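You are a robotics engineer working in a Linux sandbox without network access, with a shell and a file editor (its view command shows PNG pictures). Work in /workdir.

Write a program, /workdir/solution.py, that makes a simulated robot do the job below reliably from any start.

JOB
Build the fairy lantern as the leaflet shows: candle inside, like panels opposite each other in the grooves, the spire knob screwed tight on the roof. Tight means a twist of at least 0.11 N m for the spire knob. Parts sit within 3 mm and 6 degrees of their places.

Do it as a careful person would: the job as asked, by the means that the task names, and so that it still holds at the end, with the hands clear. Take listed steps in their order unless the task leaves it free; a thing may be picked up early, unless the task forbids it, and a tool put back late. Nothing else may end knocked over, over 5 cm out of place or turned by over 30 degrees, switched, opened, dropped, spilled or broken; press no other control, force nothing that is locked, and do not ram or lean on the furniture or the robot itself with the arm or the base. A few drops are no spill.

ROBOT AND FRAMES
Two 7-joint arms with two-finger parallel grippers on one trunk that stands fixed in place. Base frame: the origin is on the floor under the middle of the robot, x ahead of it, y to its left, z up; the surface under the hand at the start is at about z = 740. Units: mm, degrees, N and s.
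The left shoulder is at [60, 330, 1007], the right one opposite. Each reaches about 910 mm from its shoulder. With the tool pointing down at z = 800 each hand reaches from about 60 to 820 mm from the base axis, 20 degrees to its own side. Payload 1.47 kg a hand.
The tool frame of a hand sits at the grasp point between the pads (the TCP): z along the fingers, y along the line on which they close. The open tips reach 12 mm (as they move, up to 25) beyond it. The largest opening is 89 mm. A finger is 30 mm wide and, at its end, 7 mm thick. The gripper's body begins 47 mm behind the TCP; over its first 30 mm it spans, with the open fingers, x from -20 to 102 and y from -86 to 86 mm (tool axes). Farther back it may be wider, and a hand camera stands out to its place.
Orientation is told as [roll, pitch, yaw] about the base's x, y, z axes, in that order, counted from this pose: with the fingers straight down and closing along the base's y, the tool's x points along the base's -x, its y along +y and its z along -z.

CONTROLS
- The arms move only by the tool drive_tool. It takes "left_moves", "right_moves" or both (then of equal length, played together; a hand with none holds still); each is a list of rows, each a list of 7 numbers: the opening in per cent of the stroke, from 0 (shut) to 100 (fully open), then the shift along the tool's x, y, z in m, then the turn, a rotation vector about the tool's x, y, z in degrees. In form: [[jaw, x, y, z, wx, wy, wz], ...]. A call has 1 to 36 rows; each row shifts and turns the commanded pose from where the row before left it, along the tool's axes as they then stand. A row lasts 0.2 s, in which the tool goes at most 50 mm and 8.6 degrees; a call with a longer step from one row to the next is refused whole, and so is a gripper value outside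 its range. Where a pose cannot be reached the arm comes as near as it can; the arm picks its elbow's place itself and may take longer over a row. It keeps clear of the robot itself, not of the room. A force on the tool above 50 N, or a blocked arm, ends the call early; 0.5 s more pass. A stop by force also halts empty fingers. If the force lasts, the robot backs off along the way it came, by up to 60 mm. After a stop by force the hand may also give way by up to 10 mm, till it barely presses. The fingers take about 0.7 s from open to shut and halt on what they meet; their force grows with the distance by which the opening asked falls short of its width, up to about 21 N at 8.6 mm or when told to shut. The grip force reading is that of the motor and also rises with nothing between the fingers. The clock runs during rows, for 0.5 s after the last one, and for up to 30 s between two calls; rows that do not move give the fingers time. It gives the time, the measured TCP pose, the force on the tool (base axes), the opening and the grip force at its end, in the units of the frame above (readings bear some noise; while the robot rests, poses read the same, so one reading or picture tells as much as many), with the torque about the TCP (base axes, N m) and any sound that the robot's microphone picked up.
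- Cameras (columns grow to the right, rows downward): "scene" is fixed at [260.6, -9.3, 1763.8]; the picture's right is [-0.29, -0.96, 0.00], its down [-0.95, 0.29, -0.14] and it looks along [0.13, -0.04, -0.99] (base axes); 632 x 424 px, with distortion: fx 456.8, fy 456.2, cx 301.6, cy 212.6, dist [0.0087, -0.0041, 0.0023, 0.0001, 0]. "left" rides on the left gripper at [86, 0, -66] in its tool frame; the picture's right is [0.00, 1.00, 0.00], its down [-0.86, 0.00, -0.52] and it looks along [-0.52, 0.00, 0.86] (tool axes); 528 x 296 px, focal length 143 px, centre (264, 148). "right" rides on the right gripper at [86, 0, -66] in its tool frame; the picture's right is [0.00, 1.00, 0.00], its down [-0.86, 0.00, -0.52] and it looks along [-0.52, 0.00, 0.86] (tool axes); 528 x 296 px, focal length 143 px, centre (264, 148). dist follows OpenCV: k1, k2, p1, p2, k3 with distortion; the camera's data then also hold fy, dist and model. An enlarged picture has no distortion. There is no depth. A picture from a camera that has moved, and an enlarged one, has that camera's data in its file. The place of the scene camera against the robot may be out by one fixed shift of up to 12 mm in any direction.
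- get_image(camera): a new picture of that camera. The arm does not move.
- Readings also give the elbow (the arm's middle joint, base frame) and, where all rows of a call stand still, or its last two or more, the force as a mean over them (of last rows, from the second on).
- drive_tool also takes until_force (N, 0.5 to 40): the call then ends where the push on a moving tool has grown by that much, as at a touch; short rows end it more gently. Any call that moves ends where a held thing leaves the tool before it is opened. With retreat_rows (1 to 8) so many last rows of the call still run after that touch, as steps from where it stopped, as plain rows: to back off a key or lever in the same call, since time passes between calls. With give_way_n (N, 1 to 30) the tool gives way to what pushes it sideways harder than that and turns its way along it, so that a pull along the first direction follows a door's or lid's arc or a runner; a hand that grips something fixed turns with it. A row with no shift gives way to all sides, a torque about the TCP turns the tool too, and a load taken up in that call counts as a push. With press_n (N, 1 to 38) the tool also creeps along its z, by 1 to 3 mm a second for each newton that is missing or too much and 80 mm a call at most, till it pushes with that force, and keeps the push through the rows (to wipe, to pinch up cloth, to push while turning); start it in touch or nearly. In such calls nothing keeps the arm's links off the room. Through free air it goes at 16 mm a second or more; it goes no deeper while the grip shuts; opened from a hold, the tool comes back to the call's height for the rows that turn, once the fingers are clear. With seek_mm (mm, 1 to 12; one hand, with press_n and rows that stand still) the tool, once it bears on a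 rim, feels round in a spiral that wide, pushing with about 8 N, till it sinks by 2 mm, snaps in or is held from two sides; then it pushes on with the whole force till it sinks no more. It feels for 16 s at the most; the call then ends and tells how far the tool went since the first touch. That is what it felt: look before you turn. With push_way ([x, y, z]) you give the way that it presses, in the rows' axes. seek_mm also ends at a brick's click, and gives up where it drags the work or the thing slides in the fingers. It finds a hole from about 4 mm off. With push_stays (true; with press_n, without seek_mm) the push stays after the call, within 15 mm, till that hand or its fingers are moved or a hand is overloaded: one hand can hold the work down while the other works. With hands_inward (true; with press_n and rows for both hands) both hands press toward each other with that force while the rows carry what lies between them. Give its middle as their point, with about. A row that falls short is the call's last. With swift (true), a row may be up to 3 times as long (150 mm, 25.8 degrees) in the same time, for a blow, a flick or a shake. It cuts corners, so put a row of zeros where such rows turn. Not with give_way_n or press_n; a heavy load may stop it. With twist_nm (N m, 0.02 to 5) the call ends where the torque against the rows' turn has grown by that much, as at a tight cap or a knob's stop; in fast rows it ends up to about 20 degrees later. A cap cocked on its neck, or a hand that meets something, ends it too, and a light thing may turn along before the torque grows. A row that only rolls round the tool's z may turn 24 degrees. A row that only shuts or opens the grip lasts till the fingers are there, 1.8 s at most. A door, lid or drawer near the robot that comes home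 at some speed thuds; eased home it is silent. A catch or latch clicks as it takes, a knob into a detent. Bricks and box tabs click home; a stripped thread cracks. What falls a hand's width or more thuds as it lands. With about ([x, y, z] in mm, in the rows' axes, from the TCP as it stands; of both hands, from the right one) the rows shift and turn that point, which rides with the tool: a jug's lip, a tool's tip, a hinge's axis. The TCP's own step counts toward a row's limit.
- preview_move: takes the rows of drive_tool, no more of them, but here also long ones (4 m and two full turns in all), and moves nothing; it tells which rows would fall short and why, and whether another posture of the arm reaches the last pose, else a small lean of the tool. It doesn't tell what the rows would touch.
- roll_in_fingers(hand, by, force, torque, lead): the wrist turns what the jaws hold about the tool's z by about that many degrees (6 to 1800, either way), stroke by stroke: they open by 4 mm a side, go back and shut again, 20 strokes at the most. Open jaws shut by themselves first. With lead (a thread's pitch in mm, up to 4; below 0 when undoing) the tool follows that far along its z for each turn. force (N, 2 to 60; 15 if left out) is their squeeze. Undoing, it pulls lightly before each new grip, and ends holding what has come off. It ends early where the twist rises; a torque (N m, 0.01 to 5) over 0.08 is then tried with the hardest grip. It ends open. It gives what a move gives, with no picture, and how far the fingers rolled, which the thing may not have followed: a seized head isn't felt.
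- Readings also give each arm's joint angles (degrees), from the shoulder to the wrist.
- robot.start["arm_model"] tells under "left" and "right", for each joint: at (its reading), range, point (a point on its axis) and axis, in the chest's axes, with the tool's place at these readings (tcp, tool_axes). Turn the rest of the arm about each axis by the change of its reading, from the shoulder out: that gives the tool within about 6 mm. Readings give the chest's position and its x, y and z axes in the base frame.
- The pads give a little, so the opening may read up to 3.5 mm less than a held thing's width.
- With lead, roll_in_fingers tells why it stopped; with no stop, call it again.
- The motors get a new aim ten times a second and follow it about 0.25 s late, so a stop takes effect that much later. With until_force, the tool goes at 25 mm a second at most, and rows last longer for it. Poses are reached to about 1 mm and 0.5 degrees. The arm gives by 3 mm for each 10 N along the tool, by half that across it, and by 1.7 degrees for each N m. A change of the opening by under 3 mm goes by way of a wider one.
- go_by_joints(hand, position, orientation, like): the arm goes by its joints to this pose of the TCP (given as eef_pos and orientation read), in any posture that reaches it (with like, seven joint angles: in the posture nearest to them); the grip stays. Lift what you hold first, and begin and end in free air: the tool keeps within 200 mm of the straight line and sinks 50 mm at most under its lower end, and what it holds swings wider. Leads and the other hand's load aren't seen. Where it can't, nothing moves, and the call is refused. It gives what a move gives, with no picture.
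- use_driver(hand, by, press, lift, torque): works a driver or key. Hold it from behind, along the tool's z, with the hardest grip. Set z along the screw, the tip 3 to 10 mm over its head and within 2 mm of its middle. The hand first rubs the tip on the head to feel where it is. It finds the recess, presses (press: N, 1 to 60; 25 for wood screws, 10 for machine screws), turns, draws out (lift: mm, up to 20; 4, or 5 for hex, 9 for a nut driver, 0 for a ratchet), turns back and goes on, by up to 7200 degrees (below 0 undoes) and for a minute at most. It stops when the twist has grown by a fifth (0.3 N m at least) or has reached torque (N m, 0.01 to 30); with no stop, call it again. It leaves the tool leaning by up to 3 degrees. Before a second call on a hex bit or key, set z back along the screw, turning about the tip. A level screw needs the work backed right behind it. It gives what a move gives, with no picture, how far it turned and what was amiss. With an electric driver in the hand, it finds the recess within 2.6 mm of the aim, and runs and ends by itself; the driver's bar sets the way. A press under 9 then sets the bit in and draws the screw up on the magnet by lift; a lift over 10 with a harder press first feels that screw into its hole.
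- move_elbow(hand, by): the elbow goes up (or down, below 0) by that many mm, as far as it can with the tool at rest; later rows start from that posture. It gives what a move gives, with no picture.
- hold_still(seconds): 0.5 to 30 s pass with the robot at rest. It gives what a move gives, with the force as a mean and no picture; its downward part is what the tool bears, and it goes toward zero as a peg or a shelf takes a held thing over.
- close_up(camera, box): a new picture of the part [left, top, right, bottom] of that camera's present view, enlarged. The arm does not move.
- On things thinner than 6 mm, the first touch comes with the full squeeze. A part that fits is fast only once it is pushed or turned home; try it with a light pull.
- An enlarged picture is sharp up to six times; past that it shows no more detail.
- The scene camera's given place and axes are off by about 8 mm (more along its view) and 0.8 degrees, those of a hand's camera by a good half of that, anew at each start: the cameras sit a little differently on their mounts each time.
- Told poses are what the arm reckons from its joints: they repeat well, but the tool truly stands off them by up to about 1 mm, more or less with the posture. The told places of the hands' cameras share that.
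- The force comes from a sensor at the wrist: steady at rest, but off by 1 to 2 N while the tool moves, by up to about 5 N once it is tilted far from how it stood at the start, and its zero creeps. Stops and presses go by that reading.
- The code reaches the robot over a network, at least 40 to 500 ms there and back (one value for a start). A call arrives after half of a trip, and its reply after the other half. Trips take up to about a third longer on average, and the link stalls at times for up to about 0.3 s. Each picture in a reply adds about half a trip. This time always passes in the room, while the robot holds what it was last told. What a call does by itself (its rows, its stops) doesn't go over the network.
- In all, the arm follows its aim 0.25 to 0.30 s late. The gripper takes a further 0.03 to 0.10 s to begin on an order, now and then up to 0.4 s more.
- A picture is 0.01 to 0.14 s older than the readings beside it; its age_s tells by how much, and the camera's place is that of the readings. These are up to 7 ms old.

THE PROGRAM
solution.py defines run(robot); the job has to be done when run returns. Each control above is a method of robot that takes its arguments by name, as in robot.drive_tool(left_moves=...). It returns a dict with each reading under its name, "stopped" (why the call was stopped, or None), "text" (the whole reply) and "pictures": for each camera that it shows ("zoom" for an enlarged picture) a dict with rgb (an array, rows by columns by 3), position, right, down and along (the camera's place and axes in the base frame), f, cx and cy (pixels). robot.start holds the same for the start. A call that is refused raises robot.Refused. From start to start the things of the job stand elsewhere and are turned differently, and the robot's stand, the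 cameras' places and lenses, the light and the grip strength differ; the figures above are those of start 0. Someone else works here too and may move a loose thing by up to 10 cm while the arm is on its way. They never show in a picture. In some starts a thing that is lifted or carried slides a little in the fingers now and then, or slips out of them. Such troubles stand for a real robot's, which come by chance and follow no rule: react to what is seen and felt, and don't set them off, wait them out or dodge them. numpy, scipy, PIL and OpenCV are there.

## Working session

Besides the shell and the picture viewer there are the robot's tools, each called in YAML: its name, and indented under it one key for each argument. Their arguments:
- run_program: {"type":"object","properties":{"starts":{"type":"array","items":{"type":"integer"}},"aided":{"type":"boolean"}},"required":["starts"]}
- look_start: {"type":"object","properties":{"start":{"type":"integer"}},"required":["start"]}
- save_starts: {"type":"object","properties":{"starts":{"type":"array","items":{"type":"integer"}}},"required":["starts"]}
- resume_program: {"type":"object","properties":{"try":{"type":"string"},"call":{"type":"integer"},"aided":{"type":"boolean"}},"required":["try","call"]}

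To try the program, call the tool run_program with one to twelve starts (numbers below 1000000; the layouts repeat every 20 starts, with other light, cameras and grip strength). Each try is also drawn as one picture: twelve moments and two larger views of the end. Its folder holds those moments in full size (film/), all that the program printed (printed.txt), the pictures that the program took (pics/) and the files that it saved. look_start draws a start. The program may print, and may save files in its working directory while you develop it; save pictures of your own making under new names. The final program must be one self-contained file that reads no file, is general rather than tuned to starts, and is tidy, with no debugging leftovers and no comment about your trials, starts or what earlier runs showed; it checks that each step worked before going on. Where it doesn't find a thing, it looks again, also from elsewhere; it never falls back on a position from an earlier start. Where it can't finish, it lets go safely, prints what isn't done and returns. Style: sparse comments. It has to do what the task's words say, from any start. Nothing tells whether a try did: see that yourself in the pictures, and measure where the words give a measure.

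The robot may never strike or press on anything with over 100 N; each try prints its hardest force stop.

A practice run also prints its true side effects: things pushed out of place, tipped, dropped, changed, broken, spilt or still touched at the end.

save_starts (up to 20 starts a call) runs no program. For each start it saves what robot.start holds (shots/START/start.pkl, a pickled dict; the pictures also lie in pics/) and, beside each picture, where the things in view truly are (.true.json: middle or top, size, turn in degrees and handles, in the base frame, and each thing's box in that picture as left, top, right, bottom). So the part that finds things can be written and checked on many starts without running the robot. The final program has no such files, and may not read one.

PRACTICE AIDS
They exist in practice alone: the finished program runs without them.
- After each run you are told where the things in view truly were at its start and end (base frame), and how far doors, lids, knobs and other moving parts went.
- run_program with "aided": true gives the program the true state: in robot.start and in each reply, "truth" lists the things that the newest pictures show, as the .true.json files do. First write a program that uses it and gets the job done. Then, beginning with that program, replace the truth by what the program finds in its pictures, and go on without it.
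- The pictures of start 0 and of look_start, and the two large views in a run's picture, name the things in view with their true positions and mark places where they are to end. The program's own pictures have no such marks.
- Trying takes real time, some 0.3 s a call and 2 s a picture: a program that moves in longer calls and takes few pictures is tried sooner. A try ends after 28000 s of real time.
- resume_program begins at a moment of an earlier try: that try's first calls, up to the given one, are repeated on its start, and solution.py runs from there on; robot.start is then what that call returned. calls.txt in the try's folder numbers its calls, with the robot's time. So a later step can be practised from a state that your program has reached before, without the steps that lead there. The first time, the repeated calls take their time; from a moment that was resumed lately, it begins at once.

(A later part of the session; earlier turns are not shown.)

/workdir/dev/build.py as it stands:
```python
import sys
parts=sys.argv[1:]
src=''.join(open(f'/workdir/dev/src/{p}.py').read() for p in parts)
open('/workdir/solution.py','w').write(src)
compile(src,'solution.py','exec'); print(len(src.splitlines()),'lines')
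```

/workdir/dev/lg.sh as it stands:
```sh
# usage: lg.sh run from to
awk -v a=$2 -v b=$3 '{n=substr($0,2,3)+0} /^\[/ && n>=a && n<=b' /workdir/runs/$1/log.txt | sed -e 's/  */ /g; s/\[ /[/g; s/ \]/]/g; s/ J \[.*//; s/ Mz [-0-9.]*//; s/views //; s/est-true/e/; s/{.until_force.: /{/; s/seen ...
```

resume_program:
  try: "019_start405"
  call: 272
  aided: true

```text
start 405: the program ran to its end; ended at 547 s after 1 calls; force stops 0; side effects: none; picture: runs/021_start405/film.png
truly, at the start (base frame, mm): electric candle middle [676.0, -198.0, 777.0], turned 93.0 degrees; grooved post middle [430.0, 95.0, 813.0], turned -90.0 degrees; grooved post middle [500.0, 95.0, 813.0], turned -90.0 degrees; grooved post middle [570.0, 95.0, 813.0], turned -90.0 degrees; grooved post middle [640.0, 95.0, 813.0], turned -90.0 degrees; moon panel middle [427.0, 197.0, 803.0], turned -90.0 degrees; star panel middle [497.0, 197.0, 803.0], turned -90.0 degrees; moon panel middle [637.0, 197.0, 803.0], turned -90.0 degrees; star panel middle [567.0, 197.0, 803.0], turned -90.0 degrees; lantern roof middle [407.0, -359.0, 785.0], turned 86.0 degrees; spire knob middle [414.0, -117.0, 770.0], turned 80.0 degrees; lantern base middle [545.0, -65.0, 761.0], turned -90.0 degrees; lantern project board middle [535.0, -65.0, 754.0], turned -90.0 degrees
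truly, at the end (base frame, mm): electric candle middle [546.0, -65.0, 791.0], turned 138.0 degrees; grooved post middle [502.0, -22.0, 821.0], turned -90.0 degrees; grooved post middle [502.0, -108.0, 821.0], turned 0.0 degrees; grooved post middle [588.0, -22.0, 821.0], turned -90.0 degrees; grooved post middle [588.0, -108.0, 821.0], turned 90.0 degrees; moon panel middle [426.0, 197.0, 803.0], turned -90.0 degrees; star panel middle [496.0, 197.0, 803.0], turned -90.0 degrees; moon panel middle [457.0, 47.0, 760.0], turned -152.0 degrees; star panel middle [566.0, 197.0, 803.0], turned -90.0 degrees; lantern roof middle [407.0, -359.0, 785.0], turned 86.0 degrees; spire knob middle [414.0, -117.0, 770.0], turned 81.0 degrees; green t-shirt middle [716.0, -574.0, 775.0], its own corners (two of the hem, then the upper outer ends) [[672.0, -574.0, 745.0], [715.0, -590.0, 745.0], [764.0, -654.0, 745.0], [705.0, -468.0, 747.0]], the middle of its top edge [766.0, -549.0, 745.0], 20% lying open; shirt basket middle [720.0, -570.0, 765.0], turned -90.0 degrees
Trying again: no hand can take a moon panel to its place.
Trying again: no hand can take a moon panel to its place.
Trying again: no hand can take a moon panel to its place.
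Trying again: no hand can take a moon panel to its place.
Trying again: no hand can take a moon panel to its place.
Trying again: no hand can take a moon panel to its place.
Trying again: no hand can take a moon panel to its place.
Trying again: no hand can take a moon panel to its place.
Stopped no hand can take a moon panel to its place
t 547 calls 1 cpu 2
```

```bash
cd /workdir; python3 dev/summ.py 021 | cut -c1-200
```

```text
== 021_start405 Stopped no hand can take a moon panel to its place
   [ 0 0] TROUBLE in plan : no hand can take a moon panel to its place
   [ 0 0] TROUBLE in plan : no hand can take a moon panel to its place
   [ 0 0] TROUBLE in plan : no hand can take a moon panel to its place
   [ 0 0] TROUBLE in plan : no hand can take a moon panel to its place
   [ 0 0] TROUBLE in plan : no hand can take a moon panel to its place
   [ 0 0] TROUBLE in plan : no hand can take a moon panel to its place
   [ 0 0] TROUBLE in plan : no hand can take a moon panel to its place
   [ 0 0] TROUBLE in plan : no hand can take a moon panel to its place
   [ 0 0] TROUBLE in plan : no hand can take a moon panel to its place
    [  0     0] 
```

```bash
cd /workdir; sh dev/lg.sh 020_start400 120 215 170 | grep -v "fit " | head -40; grep -c "plan spire" runs/020_start400/log.txt; grep "plan spire" runs/020_start400/log.txt | sed 's/  */ /g' | cut -c1-120 | awk 'NR%8==0'; tail -60 runs/020_start400/log.txt | grep -v "fit \|twist" | sed 's/  */ /g' | cut -c1-170 | head -30
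```

```text
[123 910] seize right tcp [475 -332.8 778.2] yaw -90 tip [0.1 0.1] w 26.7 F [0.1 -0.3 -0.5]
[125 915] STOP drive_tool stopped in row 14 (right hand): the held thing left the tool; the commanded pose is now the measured one
[125 915] SOUND ['heard: thud']
[125 915] TROUBLE in cross : a spire knob slipped out of the fingers
[133 928] find_again [489.9 -198.1 760.3] lean 113.6 yaw -44.6 | e [-0.1 0.9 -0.7] tilt 118 yaw -30.0 cpu 11.5
[133 928] plan spire knob cost 116.5 left at [489.9 -198.1 760.3] pitch -110 w 27 relay -> [0 0 180] 
[141 962] plan spire knob cost 117.8 left at [489.8 -198.5 760.6] pitch -110 w 27 relay -> [0 0 180] 
[146 974] seize left tcp [491.7 -194.8 778.5] yaw 61 tip [-6.8 3.6] w 26.7 F [-0.1 0.1 -0.2]
[149 985] drive 8 {4} STOPPED left tcp [440.3 -206 778.4] yaw -164 tip [1.9 -7.5] w 26.7 F [0.1 -0.4 -0.2]
[151 988] plan spire knob cost 114.5 right at [444.3 -204.9 760.4] pitch -110 w 27 relay -> [0 0 180] 
[158 1003] plan spire knob cost 113.5 right at [441.3 -199.5 759.9] pitch -110 w 27 relay -> [0 0 180] 
[163 1014] seize right tcp [438.3 -201.4 778.1] yaw -144 tip [4.2 -6] w 26.1 F [-0.1 0.2 -0.7]
[166 1021] drive 8 {4} STOPPED right tcp [442.2 -207 778] yaw -144 tip [4.2 -6] w 26.1 F [-0.3 -0.2 -0.9]
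[168 1024] plan spire knob cost 113.4 right at [445.2 -204.9 759.9] pitch -110 w 27 relay -> [0 0 180] 
[172 1032] plan spire knob cost 112.5 right at [445.2 -205 760.3] pitch -110 w 27 relay -> [0 0 180] 
[177 1043] seize right tcp [442.3 -207.2 778.4] yaw -144 tip [4 -5.8] w 26.1 F [-0.1 0 -1]
[180 1050] drive 8 {4} STOPPED right tcp [441.9 -207 778.5] yaw -144 tip [4 -5.8] w 26.1 F [-0.5 -0.1 -0.9]
[182 1053] plan spire knob cost 112.4 right at [444.9 -204.9 760.3] pitch -110 w 27 relay -> [0 0 180] 
[186 1062] plan spire knob cost 112.9 right at [444.8 -205.1 760] pitch -110 w 27 relay -> [0 0 180] 
[191 1073] seize right tcp [442 -208.1 778.3] yaw -144 tip [4.1 -5.6] w 26.1 F [-0.5 0.3 -0.9]
[194 1079] drive 8 {4} STOPPED right tcp [441.9 -207 778.3] yaw -144 tip [4.1 -5.6] w 26.1 F [-0.6 -0.1 -0.7]
[196 1082] plan spire knob cost 113.0 right at [445.1 -204.6 760] pitch -110 w 27 relay -> [0 0 180] 
[200 1091] plan spire knob cost 112.8 right at [445.2 -205.3 760.1] pitch -110 w 27 relay -> [0 0 180] 
[205 1102] seize right tcp [442.2 -207.4 778.3] yaw -144 tip [4.2 -5.7] w 26.1 F [-0.6 0 -1]
[208 1108] drive 8 {4} STOPPED right tcp [442.2 -207.2 778.2] yaw -144 tip [4.2 -5.9] w 26.1 F [-0.3 -0.2 -0.6]
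[210 1112] plan spire knob cost 112.9 right at [445.2 -205 760.1] pitch -110 w 27 relay -> [0 0 180] 
[214 1120] plan spire knob cost 112.5 right at [445.2 -205.2 760.2] pitch -110 w 27 relay -> [0 0 180] 
[1202 3353] twist 0.04 left tcp [445.2 -14.5 959] yaw -72 tip [-0.2 0.2] w 26.4 F [0.3 -0.5 -0.3]
[1203 3355] drive 39 {'twist_nm': 0.06} STOPPED left tcp [445.9 -13.9 959] yaw -119 tip [0.1 0.3] w 26.4 F [0.4 -0.7 0.7]
[1205 3358] twist 0.12 left tcp [444.8 -14.1 959.2] yaw -123 tip [0 0.2] w 26.4 F [0.3 -0.8 2.3]
[1207 3360] twist 0.16 left tcp [444.9 -14 959.2] yaw -127 tip [0.1 0.3] w 26.4 F [0.2 -0.6 2.4]
[1209 3363] twist 0.19 left tcp [445.5 -14.1 959] yaw -131 tip [0.1 0.2] w 26.4 F [-0.1 -0.6 2.3]
[1211 3366] twist 0.21 left tcp [445.7 -14 959] yaw -134 tip [0.2 0.2] w 26.4 F [0 -0.7 2.2]
[1218 3377] inspect ok 
142
[172 1032] plan spire knob cost 112.5 right at [ 445.2 -205. 760.3] pitch -110 w 27 relay -> [ 0. 0. 180.] 
[228 1149] plan spire knob cost 112.2 right at [ 445.6 -205.3 760.6] pitch -110 w 27 relay -> [ 0. 0. 180.] 
[284 1266] plan spire knob cost 112.4 right at [ 444.5 -205.4 760.5] pitch -110 w 27 relay -> [ 0. 0. 180.] 
[340 1384] plan spire knob cost 112.6 right at [ 443.9 -204.1 760.3] pitch -110 w 27 relay -> [ 0. 0. 180.] 
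[396 1502] plan spire knob cost 112.8 right at [ 445. -204.7 760.1] pitch -110 w 27 relay -> [ 0. 0. 180.] 
[452 1625] plan spire knob cost 112.1 right at [ 445.3 -203.9 760.4] pitch -110 w 27 relay -> [ 0. 0. 180.] 
[510 1745] plan spire knob cost 113.5 right at [ 443.9 -205.4 759.8] pitch -110 w 27 relay -> [ 0. 0. 180.] 
[566 1863] plan spire knob cost 113.5 right at [ 445.1 -205.9 760.1] pitch -110 w 27 relay -> [ 0. 0. 180.] 
[624 1985] plan spire knob cost 112.2 right at [ 445.2 -204.8 760.2] pitch -110 w 27 relay -> [ 0. 0. 180.] 
[682 2106] plan spire knob cost 113.9 right at [ 445.1 -204.3 760.1] pitch -110 w 27 relay -> [ 0. 0. 180.] 
[748 2253] plan spire knob cost 101.9 left at [ 441.2 -190.7 764.1] pitch -90 w 27 relay -> [ 0. 0. 180.] 
[804 2383] plan spire knob cost 97.6 left at [ 444.9 -204.7 763.6] pitch -80 w 27 relay -> [ 0. 0. 180.] 
[860 2507] plan spire knob cost 98.3 left at [ 444. -204.9 763. ] pitch -80 w 27 relay -> [ 0. 0. 180.] 
[916 2630] plan spire knob cost 97.6 left at [ 443.8 -205.2 763.6] pitch -80 w 27 relay -> [ 0. 0. 180.] 
[972 2753] plan spire knob cost 98.5 left at [ 444.2 -205.3 762.9] pitch -80 w 27 relay -> [ 0. 0. 180.] 
[1028 2876] plan spire knob cost 97.6 left at [ 443.9 -204.7 763.6] pitch -80 w 27 relay -> [ 0. 0. 180.] 
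[1084 2999] plan spire knob cost 98.4 left at [ 444.7 -205.1 763. ] pitch -80 w 27 relay -> [ 0. 0. 180.] 
[1070 2968] plan spire knob cost 97.4 left at [ 445.4 -204.8 763.7] pitch -80 w 27 relay -> [ 0. 0. 180.] 
[1075 2979] seize left tcp [ 441.7 -204.8 782.7] yaw -177 tip [ 0.4 -9. ] w 26.1 F [ 0.4 -0.6 -0.1] Mz 0.03 J [ 55 46 2 83 -13 48 68] 
[1078 2986] drive 8 {'until_force': 4} STOPPED left tcp [ 441.6 -205.5 782.5] yaw -177 tip [ 0.4 -9. ] w 26.1 F [ 0.5 -0.7 -0.2] Mz 0.04 J [ 55 46 2 83 -13 48 68]
[1080 2989] plan spire knob cost 97.7 left at [ 445.4 -205.3 763.6] pitch -80 w 27 relay -> [ 0. 0. 180.] 
[1084 2999] plan spire knob cost 98.4 left at [ 444.7 -205.1 763. ] pitch -80 w 27 relay -> [ 0. 0. 180.] 
[1089 3010] seize left tcp [ 441. -205.1 782.5] yaw -176 tip [ 0.6 -9.2] w 26.1 F [ 0.4 -0.9 0. ] Mz 0.04 J [ 55 46 2 83 -13 48 69] 
[1092 3016] drive 8 {'until_force': 4} STOPPED left tcp [ 441.2 -205.4 782.6] yaw -176 tip [ 0.7 -9.2] w 26.1 F [ 0.5 -0.6 -0.2] Mz 0.03 J [ 55 46 2 83 -13 48 69]
[1094 3020] plan spire knob cost 98.1 left at [ 445.1 -205.1 763.3] pitch -80 w 27 relay -> [ 0. 0. 180.] 
[1098 3030] plan spire knob cost 97.9 left at [ 444.7 -205. 763.3] pitch -80 w 27 relay -> [ 0. 0. 180.] 
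[1103 3042] seize left tcp [ 441.2 -205.3 782.4] yaw -176 tip [ 0.7 -9.2] w 26.1 F [ 0.2 -0.9 -0.3] Mz 0.04 J [ 55 46 2 83 -13 48 69] 
[1105 3045] STOP drive_tool stopped in row 1 (left hand): the held thing left the tool; the commanded pose is now the measured one
[1105 3045] TROUBLE in cross : a spire knob slipped out of the fingers
[1116 3067] find_again [ 445.4 -204.4 765.9] lean 88.4 yaw -80.7 | est-true [-0.6 -0.4 0.9] tilt 90 yaw -86.0 cpu 14.4
[1116 3067] plan spire knob cost 99.6 left at [ 445.4 -204.4 765.9] pitch 80 w 27 relay -> [ 0. 0. 180.] 
[1124 3098] plan spire knob cost 100.2 left at [ 445.7 -204.2 764.2] pitch 80 w 27 relay -> [ 0. 0. 180.] 
[1125 3101] MISSED [ 490.6 -190.2 1040.4] yaw -165 left tcp [ 490.6 -189.2 1010.4] yaw -165 tip [-0.1 0.1] w 46.8 F [ 0.8 -0.6 -0.7] Mz 0.03 J [ 49 60 8 18 -7 102 66]
[1131 3115] seize left tcp [ 441.7 -204.5 782.8] yaw 4 tip [ 0.6 -9.1] w 26.1 F [ 0.5 -0.5 -0.1] Mz 0.05 J [ 55 46 2 83 -12 48 -112] 
[1134 3128] drive 8 {'until_force': 4} STOPPED left tcp [ 291.3 -149.1 777.2] yaw -180 tip [ -0. -80.5] w 26.1 F [ 1. -0.2 0.4] Mz 0.07 J [116 51 -29 112 -71 63 154]
[1136 3130] MISSED [ 222.4 -148.8 789. ] yaw 180 left tcp [ 289.7 -149.3 777.2] yaw -180 tip [ -0. -80.4] w 46.5 F [ 0.5 -0.4 -0.1] Mz 0.1 J [116 51 -29 112 -71 63 154]
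[1136 3130] plan spire knob cost 28.8 left at [ 310. -149.1 773. ] pitch 0 w 27 -> [ 0. 0. 180.] 
[1142 3143] plan spire knob cost 33.1 left at [ 309.8 -148.8 770.2] pitch 0 w 27 -> [ 0. 0. 180.] 
[1147 3156] seize left tcp [ 309.9 -148.4 777.9] yaw 180 tip [0. 0.1] w 26.1 F [ 0. -0.7 0.1] Mz 0.03 J [ 56 29 7 112 -5 40 66] 
[1150 3163] track_load slid -0.0 [444.7 -14.9 972. ] lean 0.1 yaw 108.1 | est-true [-0.3 0.1 -0. ] tilt 0 yaw 153.0 
[1152 3167] drive 6 {'until_force': 6.0} STOPPED left tcp [445.8 -14.2 964.1] yaw -71 tip [-0.2 -0.2] w 26.1 F [ 0.1 -0.6 -0.5] Mz 0.04 J [ 47 9 -6 106 1 64 150]
[1152 3167] put dz 6.5 left tcp [445.8 -14.2 964.1] yaw -71 tip [-0.2 -0.2] w 26.1 F [ 0.1 -0.6 -0.5] Mz 0.04 J [ 47 9 -6 106 1 64 150] 
[1218 3377] inspect ok 
```

```bash
cd /workdir; ls; ls dev dev/src; wc -l dev/src/*; cat dev/mk.sh
```

```text
dev
dump.py
dump.txt
dump2.py
pics
runs
shots
solution.py
start0
dev:
aim.py
bias.py
build.py
cal1.py
cal2.py
cont.txt
ed.py
lg.sh
lib0.py
mk.sh
mont.py
mounts.py
off.py
off2.py
rect.py
rev.py
slips.py
src
src_v14
src_v19
stock.py
summ.py

dev/src:
a_head.py
b_shapes.py
c_vision.py
d_arm.py
e_bench.py
f_job.py
z_cont.py
z_data.py
z_debug.py
z_drop.py
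z_exp.py
z_resume.py
  118 dev/src/a_head.py
  142 dev/src/b_shapes.py
  233 dev/src/c_vision.py
  157 dev/src/d_arm.py
  400 dev/src/e_bench.py
  454 dev/src/f_job.py
    7 dev/src/z_cont.py
   61 dev/src/z_data.py
  107 dev/src/z_debug.py
   22 dev/src/z_drop.py
   24 dev/src/z_exp.py
   25 dev/src/z_resume.py
 1750 total
cd /workdir; python3 dev/build.py a_head b_shapes c_vision d_arm e_bench f_job $@
```

```bash
cd /workdir; cat dev/src/f_job*
```

```text
# ---------------------------------------------------------------- the job

# The places on the base, in the leaflet's order.
STEPS = {
    CANDLE: [pose(Z * (BASE.height - RECESS_DEPTH))],
    POST: [pose((*q * POST_PITCH / 2, BASE.height - TENON)) for q in QUADRANTS],
    MOON: [pose((side * POST_PITCH / 2, 0, BASE.height)) for side in (1, -1)],
    STAR: [pose((0, side * POST_PITCH / 2, BASE.height), rot(Z * 90)) for side in (1, -1)],
    ROOF: [pose(Z * POST.height)],
    KNOB: [pose(Z * (POST.height + ROOF_TOP))],
}

# A part is gripped at `height` on its axis, `depth` beyond the TCP, and built in with the hand pitched by up to
# `pitch`. It meets its place `entry` mm above it and is taken as home within `slack`, as it may have slid.
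# Where it sticks, the aim is nudged by `play` along its x and y.
Handling = collections.namedtuple("Handling", "height depth width pitch entry slack play")
HANDLING = {
    CANDLE: Handling(22, 14, 37, 80, RECESS_DEPTH, 10, (2.0, 2.0)),
    POST: Handling(88, 10, 18, 30, TENON, 3.5, (2.2, 2.2)),
    MOON: Handling(84, 10, 3.2, 30, 110, 20, (1.2, 1.5)),
    STAR: Handling(84, 10, 3.2, 30, 110, 20, (1.2, 1.5)),
    ROOF: Handling(50, 16, 30, 30, TENON, 6, (1.8, 1.8)),
    KNOB: Handling(7.5, 19, 27, 0, 8, 12, (1.5, 1.5)),
}
NUDGES = np.array([(0, 0), (0, 0), (1, 0), (-1, 0), (0, 1), (0, -1)])
STANDOFF = pose(-Z * 70)
THREAD, LEAD, STROKE_TURN = 6.0, 1.0, 300
TIGHT, TIGHT_ENOUGH = 0.16, 0.13

# A plan that is not direct first gets a better grip on the part.
Plan = collections.namedtuple("Plan", "cost arm part grip grasp place direct")


class Grip:
    """A way to take a part, with the tool's poses in the part's frame.

    The fingers go `extra` mm deeper unless they meet what the part lies on, and close to `jaw`.
    """

    def __init__(self, kind, grasp, cost, width, direct, extra=0.0, jaw=0.0):
        self.grasps = [turn @ grasp for turn in turns(kind)]
        self.cost, self.width, self.direct, self.extra, self.jaw = cost, width, direct, extra, jaw
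        self.opening = width + (12 if extra else 20)
        self.relay = kind.symmetry == 0 or (extra > 0 and bool(second_grasps(kind, grasp, width)))


def grasp_of(kind, pitch=0):
    """The usual grasp; the finger tips stay above what the part is to stand on."""
    handling, R = HANDLING[kind], tool_axes(90 if kind.symmetry else 0, pitch)
    sin, cos = abs(R[2, 0]), abs(R[2, 2])
    hang = 18 * sin + (tip_reach(handling.width) - handling.depth) * cos + 1.5
    return pose(Z * max(handling.height, hang + RECESS_DEPTH * (kind is CANDLE)) - handling.depth * R[:, 2], R)


def leaves_room(kind, first, width, second):
    """Whether a hand that holds a part, open by `width`, leaves room for the other to grasp it too."""
    pairs = itertools.product((fingers(round(width)), HAND), (fingers(round(HANDLING[kind].width + 20)), HAND))
    return 60 < angle_between(first[:3, 2], second[:3, 2]) < 140 and all(
        gap(one, first, other, second) > 4 for one, other in pairs)


def second_grasps(kind, first, width):
    return [grasp for grasp in (turn @ grasp_of(kind) for turn in turns(kind)) if leaves_room(kind, first, width, grasp)]


@functools.lru_cache(None)
def grips(kind):
    """Easiest first. A fallen post or panel is taken from the side, a panel also gently by its edges."""
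    width, across = HANDLING[kind].width, kind.corners[:, 1].max()
    pitches = [0] + [sign * pitch for pitch in (15, 30, 50, 70, 80, 90, 110, 125) for sign in (1, -1)]
    ways = [Grip(kind, grasp_of(kind, pitch), abs(pitch) / 3, width, abs(pitch) <= HANDLING[kind].pitch)
            for pitch in pitches]
    for height, pitch, sign in itertools.product((28, 48, 68), (65, 90, 115, 135), (1, -1)):
        cost = 20 + (height + abs(pitch - 90)) / 3
        if kind in RACK_DEPTH:
            R, depth = tool_axes(90, sign * pitch), tip_reach(width) + max(0, across - 10)
            ways.append(Grip(kind, pose(Z * height - depth * R[:, 2], R), cost, width, False, extra=12))
        if kind in (MOON, STAR):
            R, depth = tool_axes(0, sign * pitch), tip_reach(2 * across)
            ways.append(Grip(kind, pose(Z * height - depth * R[:, 2], R), cost + 15, 2 * across, False, extra=10,
                             jaw=2 * across - 5))
    return sorted((way for way in ways if way.direct or way.relay), key=lambda way: way.cost)


def squared(part):
    """A part's pose; that of a round one is turned so that its y axis is level."""
    if part.kind.symmetry:
        return part.pose
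    axis = part.pose[:3, 2] if lean(part.pose) > 8 else Z
    return pose(part.middle - axis * part.kind.middle[2], rot_between(Z, axis) @ rot(Z * heading(axis)))


def misplacement(kind, T, place):
    """How far a pose is from a place, in mm at its middle and in degrees."""
    between = inv(place) @ T
    yaw = wrap(heading(between[:3, 0]), kind.symmetry) if kind.symmetry else 0.0
    return norm(carry(between, kind.middle) - kind.middle), np.hypot(lean(between), yaw)


class Job(Bench):

    def __init__(self, robot):
        super().__init__(robot)
        self.current, self.failures = None, collections.Counter()

    def vacant(self, kind):
        return [place for place in STEPS[kind] if not any(part.place is place for part in self.parts)]

    def undone(self):
        return [kind for kind in STEPS if self.vacant(kind)]

    def loose(self, kind):
        """The parts of a kind that are not built in; those that are in the way on the base come first."""
        parts = [part for part in self.parts if part.kind is kind and part.place is None]
        return [part for part in parts if norm(part.middle[:2] - self.base.pose[:2, 3]) < 75] or parts

    # ------------------------------------------------------------ planning

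    def pick_cost(self, arm, part, grip, T):
        cost = self.cost(arm, shifted(T, Z * 2), grip.opening, part) + 40 * abs(T[2, 1]) * (not grip.extra)
        return cost + (cost < NEVER and 0.3 * self.cost(arm, T @ STANDOFF, grip.opening, part))

    def put_cost(self, arm, part, T):
        handling = HANDLING[part.kind]
        cost = self.cost(arm, T, handling.width + 20, part)
        return cost + (cost < NEVER and sum(0.3 * self.cost(arm, other, handling.width + 20, part)
                                           for other in (shifted(T, Z * (handling.entry + 14)), T @ STANDOFF)))

    def plan(self, parts, places):
        """The easiest way to fill the hardest of the places."""
        kind, best = parts[0].kind, [Plan(NEVER, *[None] * 6)] * len(places)
        for grip in grips(kind):
            if all(plan.cost < grip.cost + 3 for plan in best):
                break
            for arm in self.arms:
                picks = [(self.pick_cost(arm, part, grip, squared(part) @ grasp) + self.failures[arm, part]
                          + 2 * self.failures[arm, part, grip], part, grasp) for part in parts for grasp in grip.grasps]
                cost, part, grasp = min(picks, key=lambda pick: pick[0])
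                for k, place in enumerate(places if cost < NEVER else ()):
                    puts = [(60 if grip.relay else NEVER, False)] + [
                        (self.put_cost(arm, part, self.base.pose @ place @ other), True)
                        for other in grip.grasps if grip.direct and not (kind is POST and lean(part.pose) > 10)]
                    put, direct = min(puts)
                    total = cost + put + grip.cost + arm.parked
                    if total < best[k].cost:
                        best[k] = Plan(total, arm, part, grip, grasp, place, direct)
        hardest = max(best, key=lambda plan: plan.cost)
        if hardest.arm is None:
            raise Trouble(f"no hand can take a {kind.name} to its place")
        return hardest

    # ------------------------------------------------------------ picking

    def fetch(self, kind):
        """Takes hold of a loose part and leaves the plan for it in `current`."""
        if not self.loose(kind):
            self.take_stock(self.survey())
        if not self.loose(kind):
            raise Trouble(f"a {kind.name} is nowhere to be seen")
        plan = self.current = self.plan(self.loose(kind), self.vacant(kind))
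        views = self.examine(plan.arm, plan.part)
        plan = self.current = self.plan([plan.part], [plan.place])
        arm, part = plan.arm, plan.part
        part.pose, arm.jaw = squared(part), plan.grip.opening
        self.travel(arm, part.pose @ plan.grasp @ STANDOFF)
        fit = Fit(kind, part.pose, views + [arm.look(part.corners)], [2] * 6, spread=1.5,
                  **self.setting(kind, part, part.pose))
        if fit.scores[-1] < max(0.15, 0.4 * fit.score):
            raise Lost(part, "is not where it was")
        part.pose = part.origin = fit.pose
        self.seize(arm, part, fit.pose, plan.grip, plan.grasp)
        if not self.on_stud(part):
            arm.move(shifted(arm.aim, 30 * (part.pose[:3, 2] if lean(part.pose) < 8 else Z)), step=8)
            self.check_grip(arm)

    def seize(self, arm, part, T, grip, grasp):
        """Closes in on a part that has the pose T, and grips it."""
        goal = T @ grasp
        arm.move(goal @ pose(-Z * 60))
        if arm.feel(goal @ pose(Z * grip.extra), force=4 if grip.extra else 6):
            if not grip.extra or (inv(goal) @ arm.aim)[2, 3] < -2:
                arm.move(arm.aim @ STANDOFF, step=15)
                raise Lost(part, "was in the fingers' way")
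            arm.move(arm.aim @ pose(Z * (tip_reach(grip.opening) - tip_reach(grip.width))))
        arm.grip(grip.jaw)
        if not grip.width - 3 < arm.opening < grip.width + 2:
            self.let_go(arm)
            raise Lost(part, "was not gripped well")
        error = inv(arm.tool) @ goal
        arm.load, arm.width = part, arm.opening
        arm.hold = pose(error[:3, 3] * (1, 0, 1), rot(rotvec(error) * Y)) @ inv(grasp)

    def let_go(self, arm):
        self.others()
        arm.load = None
        arm.grip(min(STROKE, arm.opening + 20))
        arm.move(arm.aim @ STANDOFF, step=15)

    def meetings(self, giver, taker, grip):
        """Ways to hold a part above the base with both hands leaning alike, each to its own side."""
        part, given = giver.load, inv(giver.hold)
        for grasp, yaw, roll in itertools.product(second_grasps(part.kind, given, giver.width), (0, -30, 30), (90, -90)):
            down, side = unit(grasp[:3, 2] + given[:3, 2]), unit(grasp[:3, 2] - given[:3, 2])
            R = rot(Z * (yaw + 90 - 90 * giver.outward)) @ DOWN @ np.array([np.cross(side, down), side, down])
            T = pose(carry(self.base.pose, Z * 215) - R @ part.kind.middle, R)
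            aside = T @ grasp @ pose(-Z * 120, rot(Z * roll))
            cost = self.cost(giver, T @ given, giver.width) - 20 * aside[2, 0] + sum(
                self.cost(taker, S, grip.opening, part) for S in (aside, T @ grasp))
            if cost < NEVER / 2:
                yield cost, T, grasp, aside

    def hand_over(self, giver):
        """Has the other hand take the part in the usual way; returns whether there was a way."""
        part, taker, grip = giver.load, self.partner(giver), grips(giver.load.kind)[0]
        meeting = min(self.meetings(giver, taker, grip), key=lambda meeting: meeting[0], default=None)
        if not meeting:
            return False
        _, T, grasp, aside = meeting
        self.travel(giver, T @ inv(giver.hold))
        taker.jaw = grip.opening
        self.cross(taker, aside)
        views = [taker.look(part.corners)]
        taker.move(T @ grasp @ STANDOFF, step=15, rest=2)
        views.append(taker.look(part.corners))
        hand = [(shape, giver.tool) for shape in (fingers(round(giver.width)), HAND)]
        guesses = [giver.tool @ giver.hold @ pose(Z * along) for along in (0, -10, 10, -20, 20)]
        fit = best_fit(part.kind, guesses, views, [5, 5, 5, 8, 8, 8], others=hand)
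        self.check_grip(giver)
        if fit.score < GLIMPSED:
            return False
        giver.hold = inv(giver.tool) @ fit.pose
        if not leaves_room(part.kind, inv(giver.hold), giver.width, grasp):
            raise Trouble("the hands would be in each other's way")
        self.seize(taker, part, fit.pose, grip, grasp)
        self.let_go(giver)
        giver.move(giver.aim @ STANDOFF)
        self.current = self.current._replace(arm=taker, grip=grip, direct=True)
        return True

    # ------------------------------------------------------------ putting

    def track_base(self, views):
        guess, freedom = at_height(self.base.pose, self.board_z), [3, 3, 0.5, 0.01, 0.01, 3]
        options = self.setting(BASE, self.base, guess)
        fit = Fit(BASE, guess, views, freedom, spread=1.5, **options)
        if fit.score < 0.55:
            fit = max(fit, best_fit(BASE, [guess], views, freedom, **options), key=lambda fit: fit.score)
        if fit.score < 0.4:
            raise Lost(self.base, "is not where it was")
        self.base.pose = fit.pose

    def track_load(self, arm, view, pushed):
        """Sees whether the part has slid down in the fingers, or given way in them when it was pushed."""
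        part = arm.load
        options = dict(frame=arm.tool @ pose(Z * HANDLING[part.kind].depth), others=self.others(part), spread=1.2)
        fits = [Fit(part.kind, shifted(part.pose, -Z * drop), [view],
                    [0.3, 0.3, 1.0 if drop or pushed else 0.4, 0.2, 3 if pushed else 0.4, 0.3], **options)
                for drop in sorted(range(-6 * pushed, 19, 3), key=abs)]
        scores = np.array([fit.score for fit in fits])
        least_slide = np.argmax(scores >= scores.max() - 0.18 * np.ptp(scores))
        arm.hold = inv(arm.tool) @ fits[least_slide].pose

    def put(self, arm, place):
        """Lowers the held part into its place and keeps hold of it."""
        part, handling = arm.load, HANDLING[arm.load.kind]
        if part.kind is KNOB:
            yaw = self.stroke_start(arm) - yaw_and_tip(self.base.pose @ place @ inv(arm.hold))[0]
            turned = place @ pose(R=rot(Z * yaw))
        else:
            turned = min((place @ turn for turn in turns(part.kind)),
                         key=lambda T: self.put_cost(arm, part, self.base.pose @ T @ inv(arm.hold)))

        def goal(height, nudge=(0, 0)):
            return shifted(self.base.pose @ turned @ pose((*nudge, 0)) @ inv(arm.hold), Z * height)

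        def short():
            self.check_grip(arm)
            return arm.tool[2, 3] - goal(0)[2, 3]

        hover = handling.entry + 14
        self.travel(arm, goal(hover))
        for attempt, nudge in enumerate(NUDGES * handling.play):
            self.others()
            view = arm.look(np.vstack([part.corners, self.base.corners]))
            self.track_load(arm, view, pushed=attempt > 0)
            self.track_base([view])
            arm.move(goal(hover - 6, nudge), step=15, rest=1)
            arm.feel(goal(-12, nudge))
            if part.kind is not KNOB and 2.5 < short() < 24:
                arm.press()
            if short() < handling.slack:
                return
            arm.move(at_height(arm.aim, goal(hover)[2, 3]), step=10, rest=3)
        raise Trouble(f"a {part.kind.name} does not go into its place")

    def fit_in_place(self, part, place, views, freedom=(0.7, 0.7, 0.4, 1, 1, 1)):
        return best_fit(part.kind, [self.base.pose @ place], views, freedom, others=self.others(part),
                        sunk=max(0.0, BASE.height - place[2, 3]))

    def inspect(self, arm, part, place):
        """Counts a part as built in only once it is seen in its place; returns the views."""
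        part.place, part.pose = None, self.base.pose @ place
        views = self.look_round(arm, part, np.vstack([part.corners, self.base.corners]))
        self.track_base(views)
        there, free = self.fit_in_place(part, place, views), self.fit_in_place(part, place, views, (3, 3, 5, 4, 4, 4))
        fit = there if there.score > free.score - 0.08 else free
        if fit.score < FOUND:
            raise Lost(part, "is not in its place")
        part.pose = fit.pose
        distance, angle = misplacement(part.kind, fit.pose, self.base.pose @ place)
        if distance > 2.8 or angle > 5.5:
            raise Trouble(f"a {part.kind.name} sits {distance:.1f} mm and {angle:.1f} degrees off")
        part.place = place
        return views

    def review(self, arm, views):
        """Inspects again each built part that should show in the views and does not."""
        for part in self.parts:
            if part.place is not None:
                fit = self.fit_in_place(part, part.place, views)
                if fit.seen > 100 and fit.score < 0.38:
                    self.inspect(arm, part, part.place)

    def free_spots(self, part):
        """Poses for a part on the board round the base: upright if it is round, or as it lay."""
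        attitudes = [part.origin[:3, :3]] + [np.eye(3)] * (part.kind.symmetry == 0)
        obstacles = self.others(part) + [fixture for fixture in self.fixtures if fixture is not self.board]
        for bearing, radius in itertools.product(range(0, 360, 45), (130, 190)):
            spot = carry(self.base.pose, rot(Z * bearing) @ X * radius)
            patch = prism([(part.kind.radius, part.kind.radius, self.board_z - 5)], spot)
            if self.board[0].distance(carry(inv(self.board[1]), patch)).max() < 0:
                for R, yaw in itertools.product(attitudes, range(0, 360, 45)):
                    R = rot(Z * yaw) @ R
                    T = pose(spot - R @ part.kind.middle * (1, 1, 0) - Z * (part.kind.corners @ R[2]).min(), R)
                    if all(gap(part.kind, T, *obstacle) > 25 for obstacle in obstacles):
                        yield T

    def set_down(self, arm, spots):
        part = arm.load
        spot = min(spots, default=part.origin,
                   key=lambda T: self.cost(arm, T @ inv(arm.hold), arm.width + 20, part) + lean(T))
        goal = spot @ inv(arm.hold)
        self.travel(arm, shifted(goal, Z * 30))
        arm.feel(shifted(goal, -Z * 6), force=4)
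        self.let_go(arm)

    # ------------------------------------------------------------ screwing

    def on_stud(self, part):
        return part.kind is KNOB and misplacement(KNOB, part.pose, self.base.pose @ STEPS[KNOB][0])[0] < THREAD + 3

    def stroke_start(self, arm):
        return arm.linkage.bearing(self.base.pose) + STROKE_TURN / 2 + 180 * arm.outward

    def twist(self, arm):
        arm.drive([arm.row()] * 3)
        return arm.moment[2]

    def stroke(self, arm, at):
        """Turns the knob through the poses at(degrees), slowly where it resists; returns whether it got tight."""
        zero, turned, twists = self.twist(arm), 0, [0.0]
        while turned < STROKE_TURN:
            if len(twists) > 3 and max(twists[-3:]) < 0.04 or turned == 0:
                if not arm.move(*map(at, np.linspace(turned, STROKE_TURN, 14)[1:]), twist_nm=0.06):
                    return False
                turned, twists = (yaw_and_tip(at(0))[0] - yaw_and_tip(arm.tool)[0] + 20) % 360 - 20, [0.0]
            self.check_grip(arm)
            turned += 4
            arm.move(at(turned))
            twists.append(self.twist(arm) - zero)
            if twists[-1] > TIGHT or min(twists[-4:]) > TIGHT_ENOUGH:
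                arm.move(at(turned - 6))
                return True
        return False

    def screw(self, arm):
        """Turns the knob down, stroke by stroke, until it is tight."""
        knob, grasp, start = arm.load, inv(arm.hold), self.stroke_start(arm)
        *axis, seat = (self.base.pose @ STEPS[KNOB][0])[:3, 3]
        height = (arm.aim @ arm.hold)[2, 3]

        def at(turn):
            T = pose((*axis, max(height - LEAD * turn / 360, seat - 0.5))) @ grasp
            return twisted(T, np.r_[0, 0, 0, Z * (start - turn - yaw_and_tip(T)[0])], np.r_[axis, 0])

        for done in range(1, 13):
            if arm.off(at(0)) > 10:
                arm.grip(HANDLING[KNOB].width + 14)
                arm.move(at(0), rest=1)
                arm.grip(0)
            if self.stroke(arm, at):
                return self.let_go(arm)
            self.check_grip(arm)
            height, grasp = seat + THREAD - done * LEAD * STROKE_TURN / 360, grasp_of(KNOB)
        self.let_go(arm)
        raise Lost(knob, "does not get tight")

    # ------------------------------------------------------------ the whole

    def step(self, kind):
        if not any(arm.load for arm in self.arms):
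            self.fetch(kind)
        if not self.current.direct and not (kind.symmetry and self.hand_over(self.current.arm)):
            return self.set_down(self.current.arm, self.free_spots(self.current.part))
        arm, part, place = self.current.arm, self.current.part, self.current.place
        if not self.on_stud(part):
            self.put(arm, place)
        if kind is KNOB:
            self.screw(arm)
        else:
            self.let_go(arm)
        self.review(arm, self.inspect(arm, part, place))

    def build(self):
        self.explore()
        setbacks, lost = collections.Counter(), None
        while undone := self.undone():
            try:
                if lost and not any(arm.load is lost for arm in self.arms):
                    self.find_again(lost, [self.base.pose @ place for place in STEPS.get(lost.kind, ())])
                lost = None
                self.step(undone[0])
            except Trouble as trouble:
                setbacks[undone[0]] += 1
                if setbacks[undone[0]] > 8:
                    raise
                print(f"Trying again: {trouble}.")
                lost = trouble.part if isinstance(trouble, Lost) else lost
                if self.current:
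                    _, arm, part, grip, *_ = self.current
                    for key in (arm, part), (arm, part, grip):
                        self.failures[key] = 4 * self.failures[key] + 2

    def finish(self):
        for arm in self.arms:
            with contextlib.suppress(Trouble):
                if arm.load:
                    self.set_down(arm, [arm.load.origin])
            with contextlib.suppress(Trouble):
                if not arm.parked:
                    self.park(arm)


def run(robot):
    job = Job(robot)
    try:
        job.build()
        print("The lantern is built.")
    except (Trouble, robot.Refused) as trouble:
        undone = ", ".join(kind.name for kind in job.undone())
        print(f"Stopped, as {trouble}. Not done: {undone}.")
    job.finish()
```

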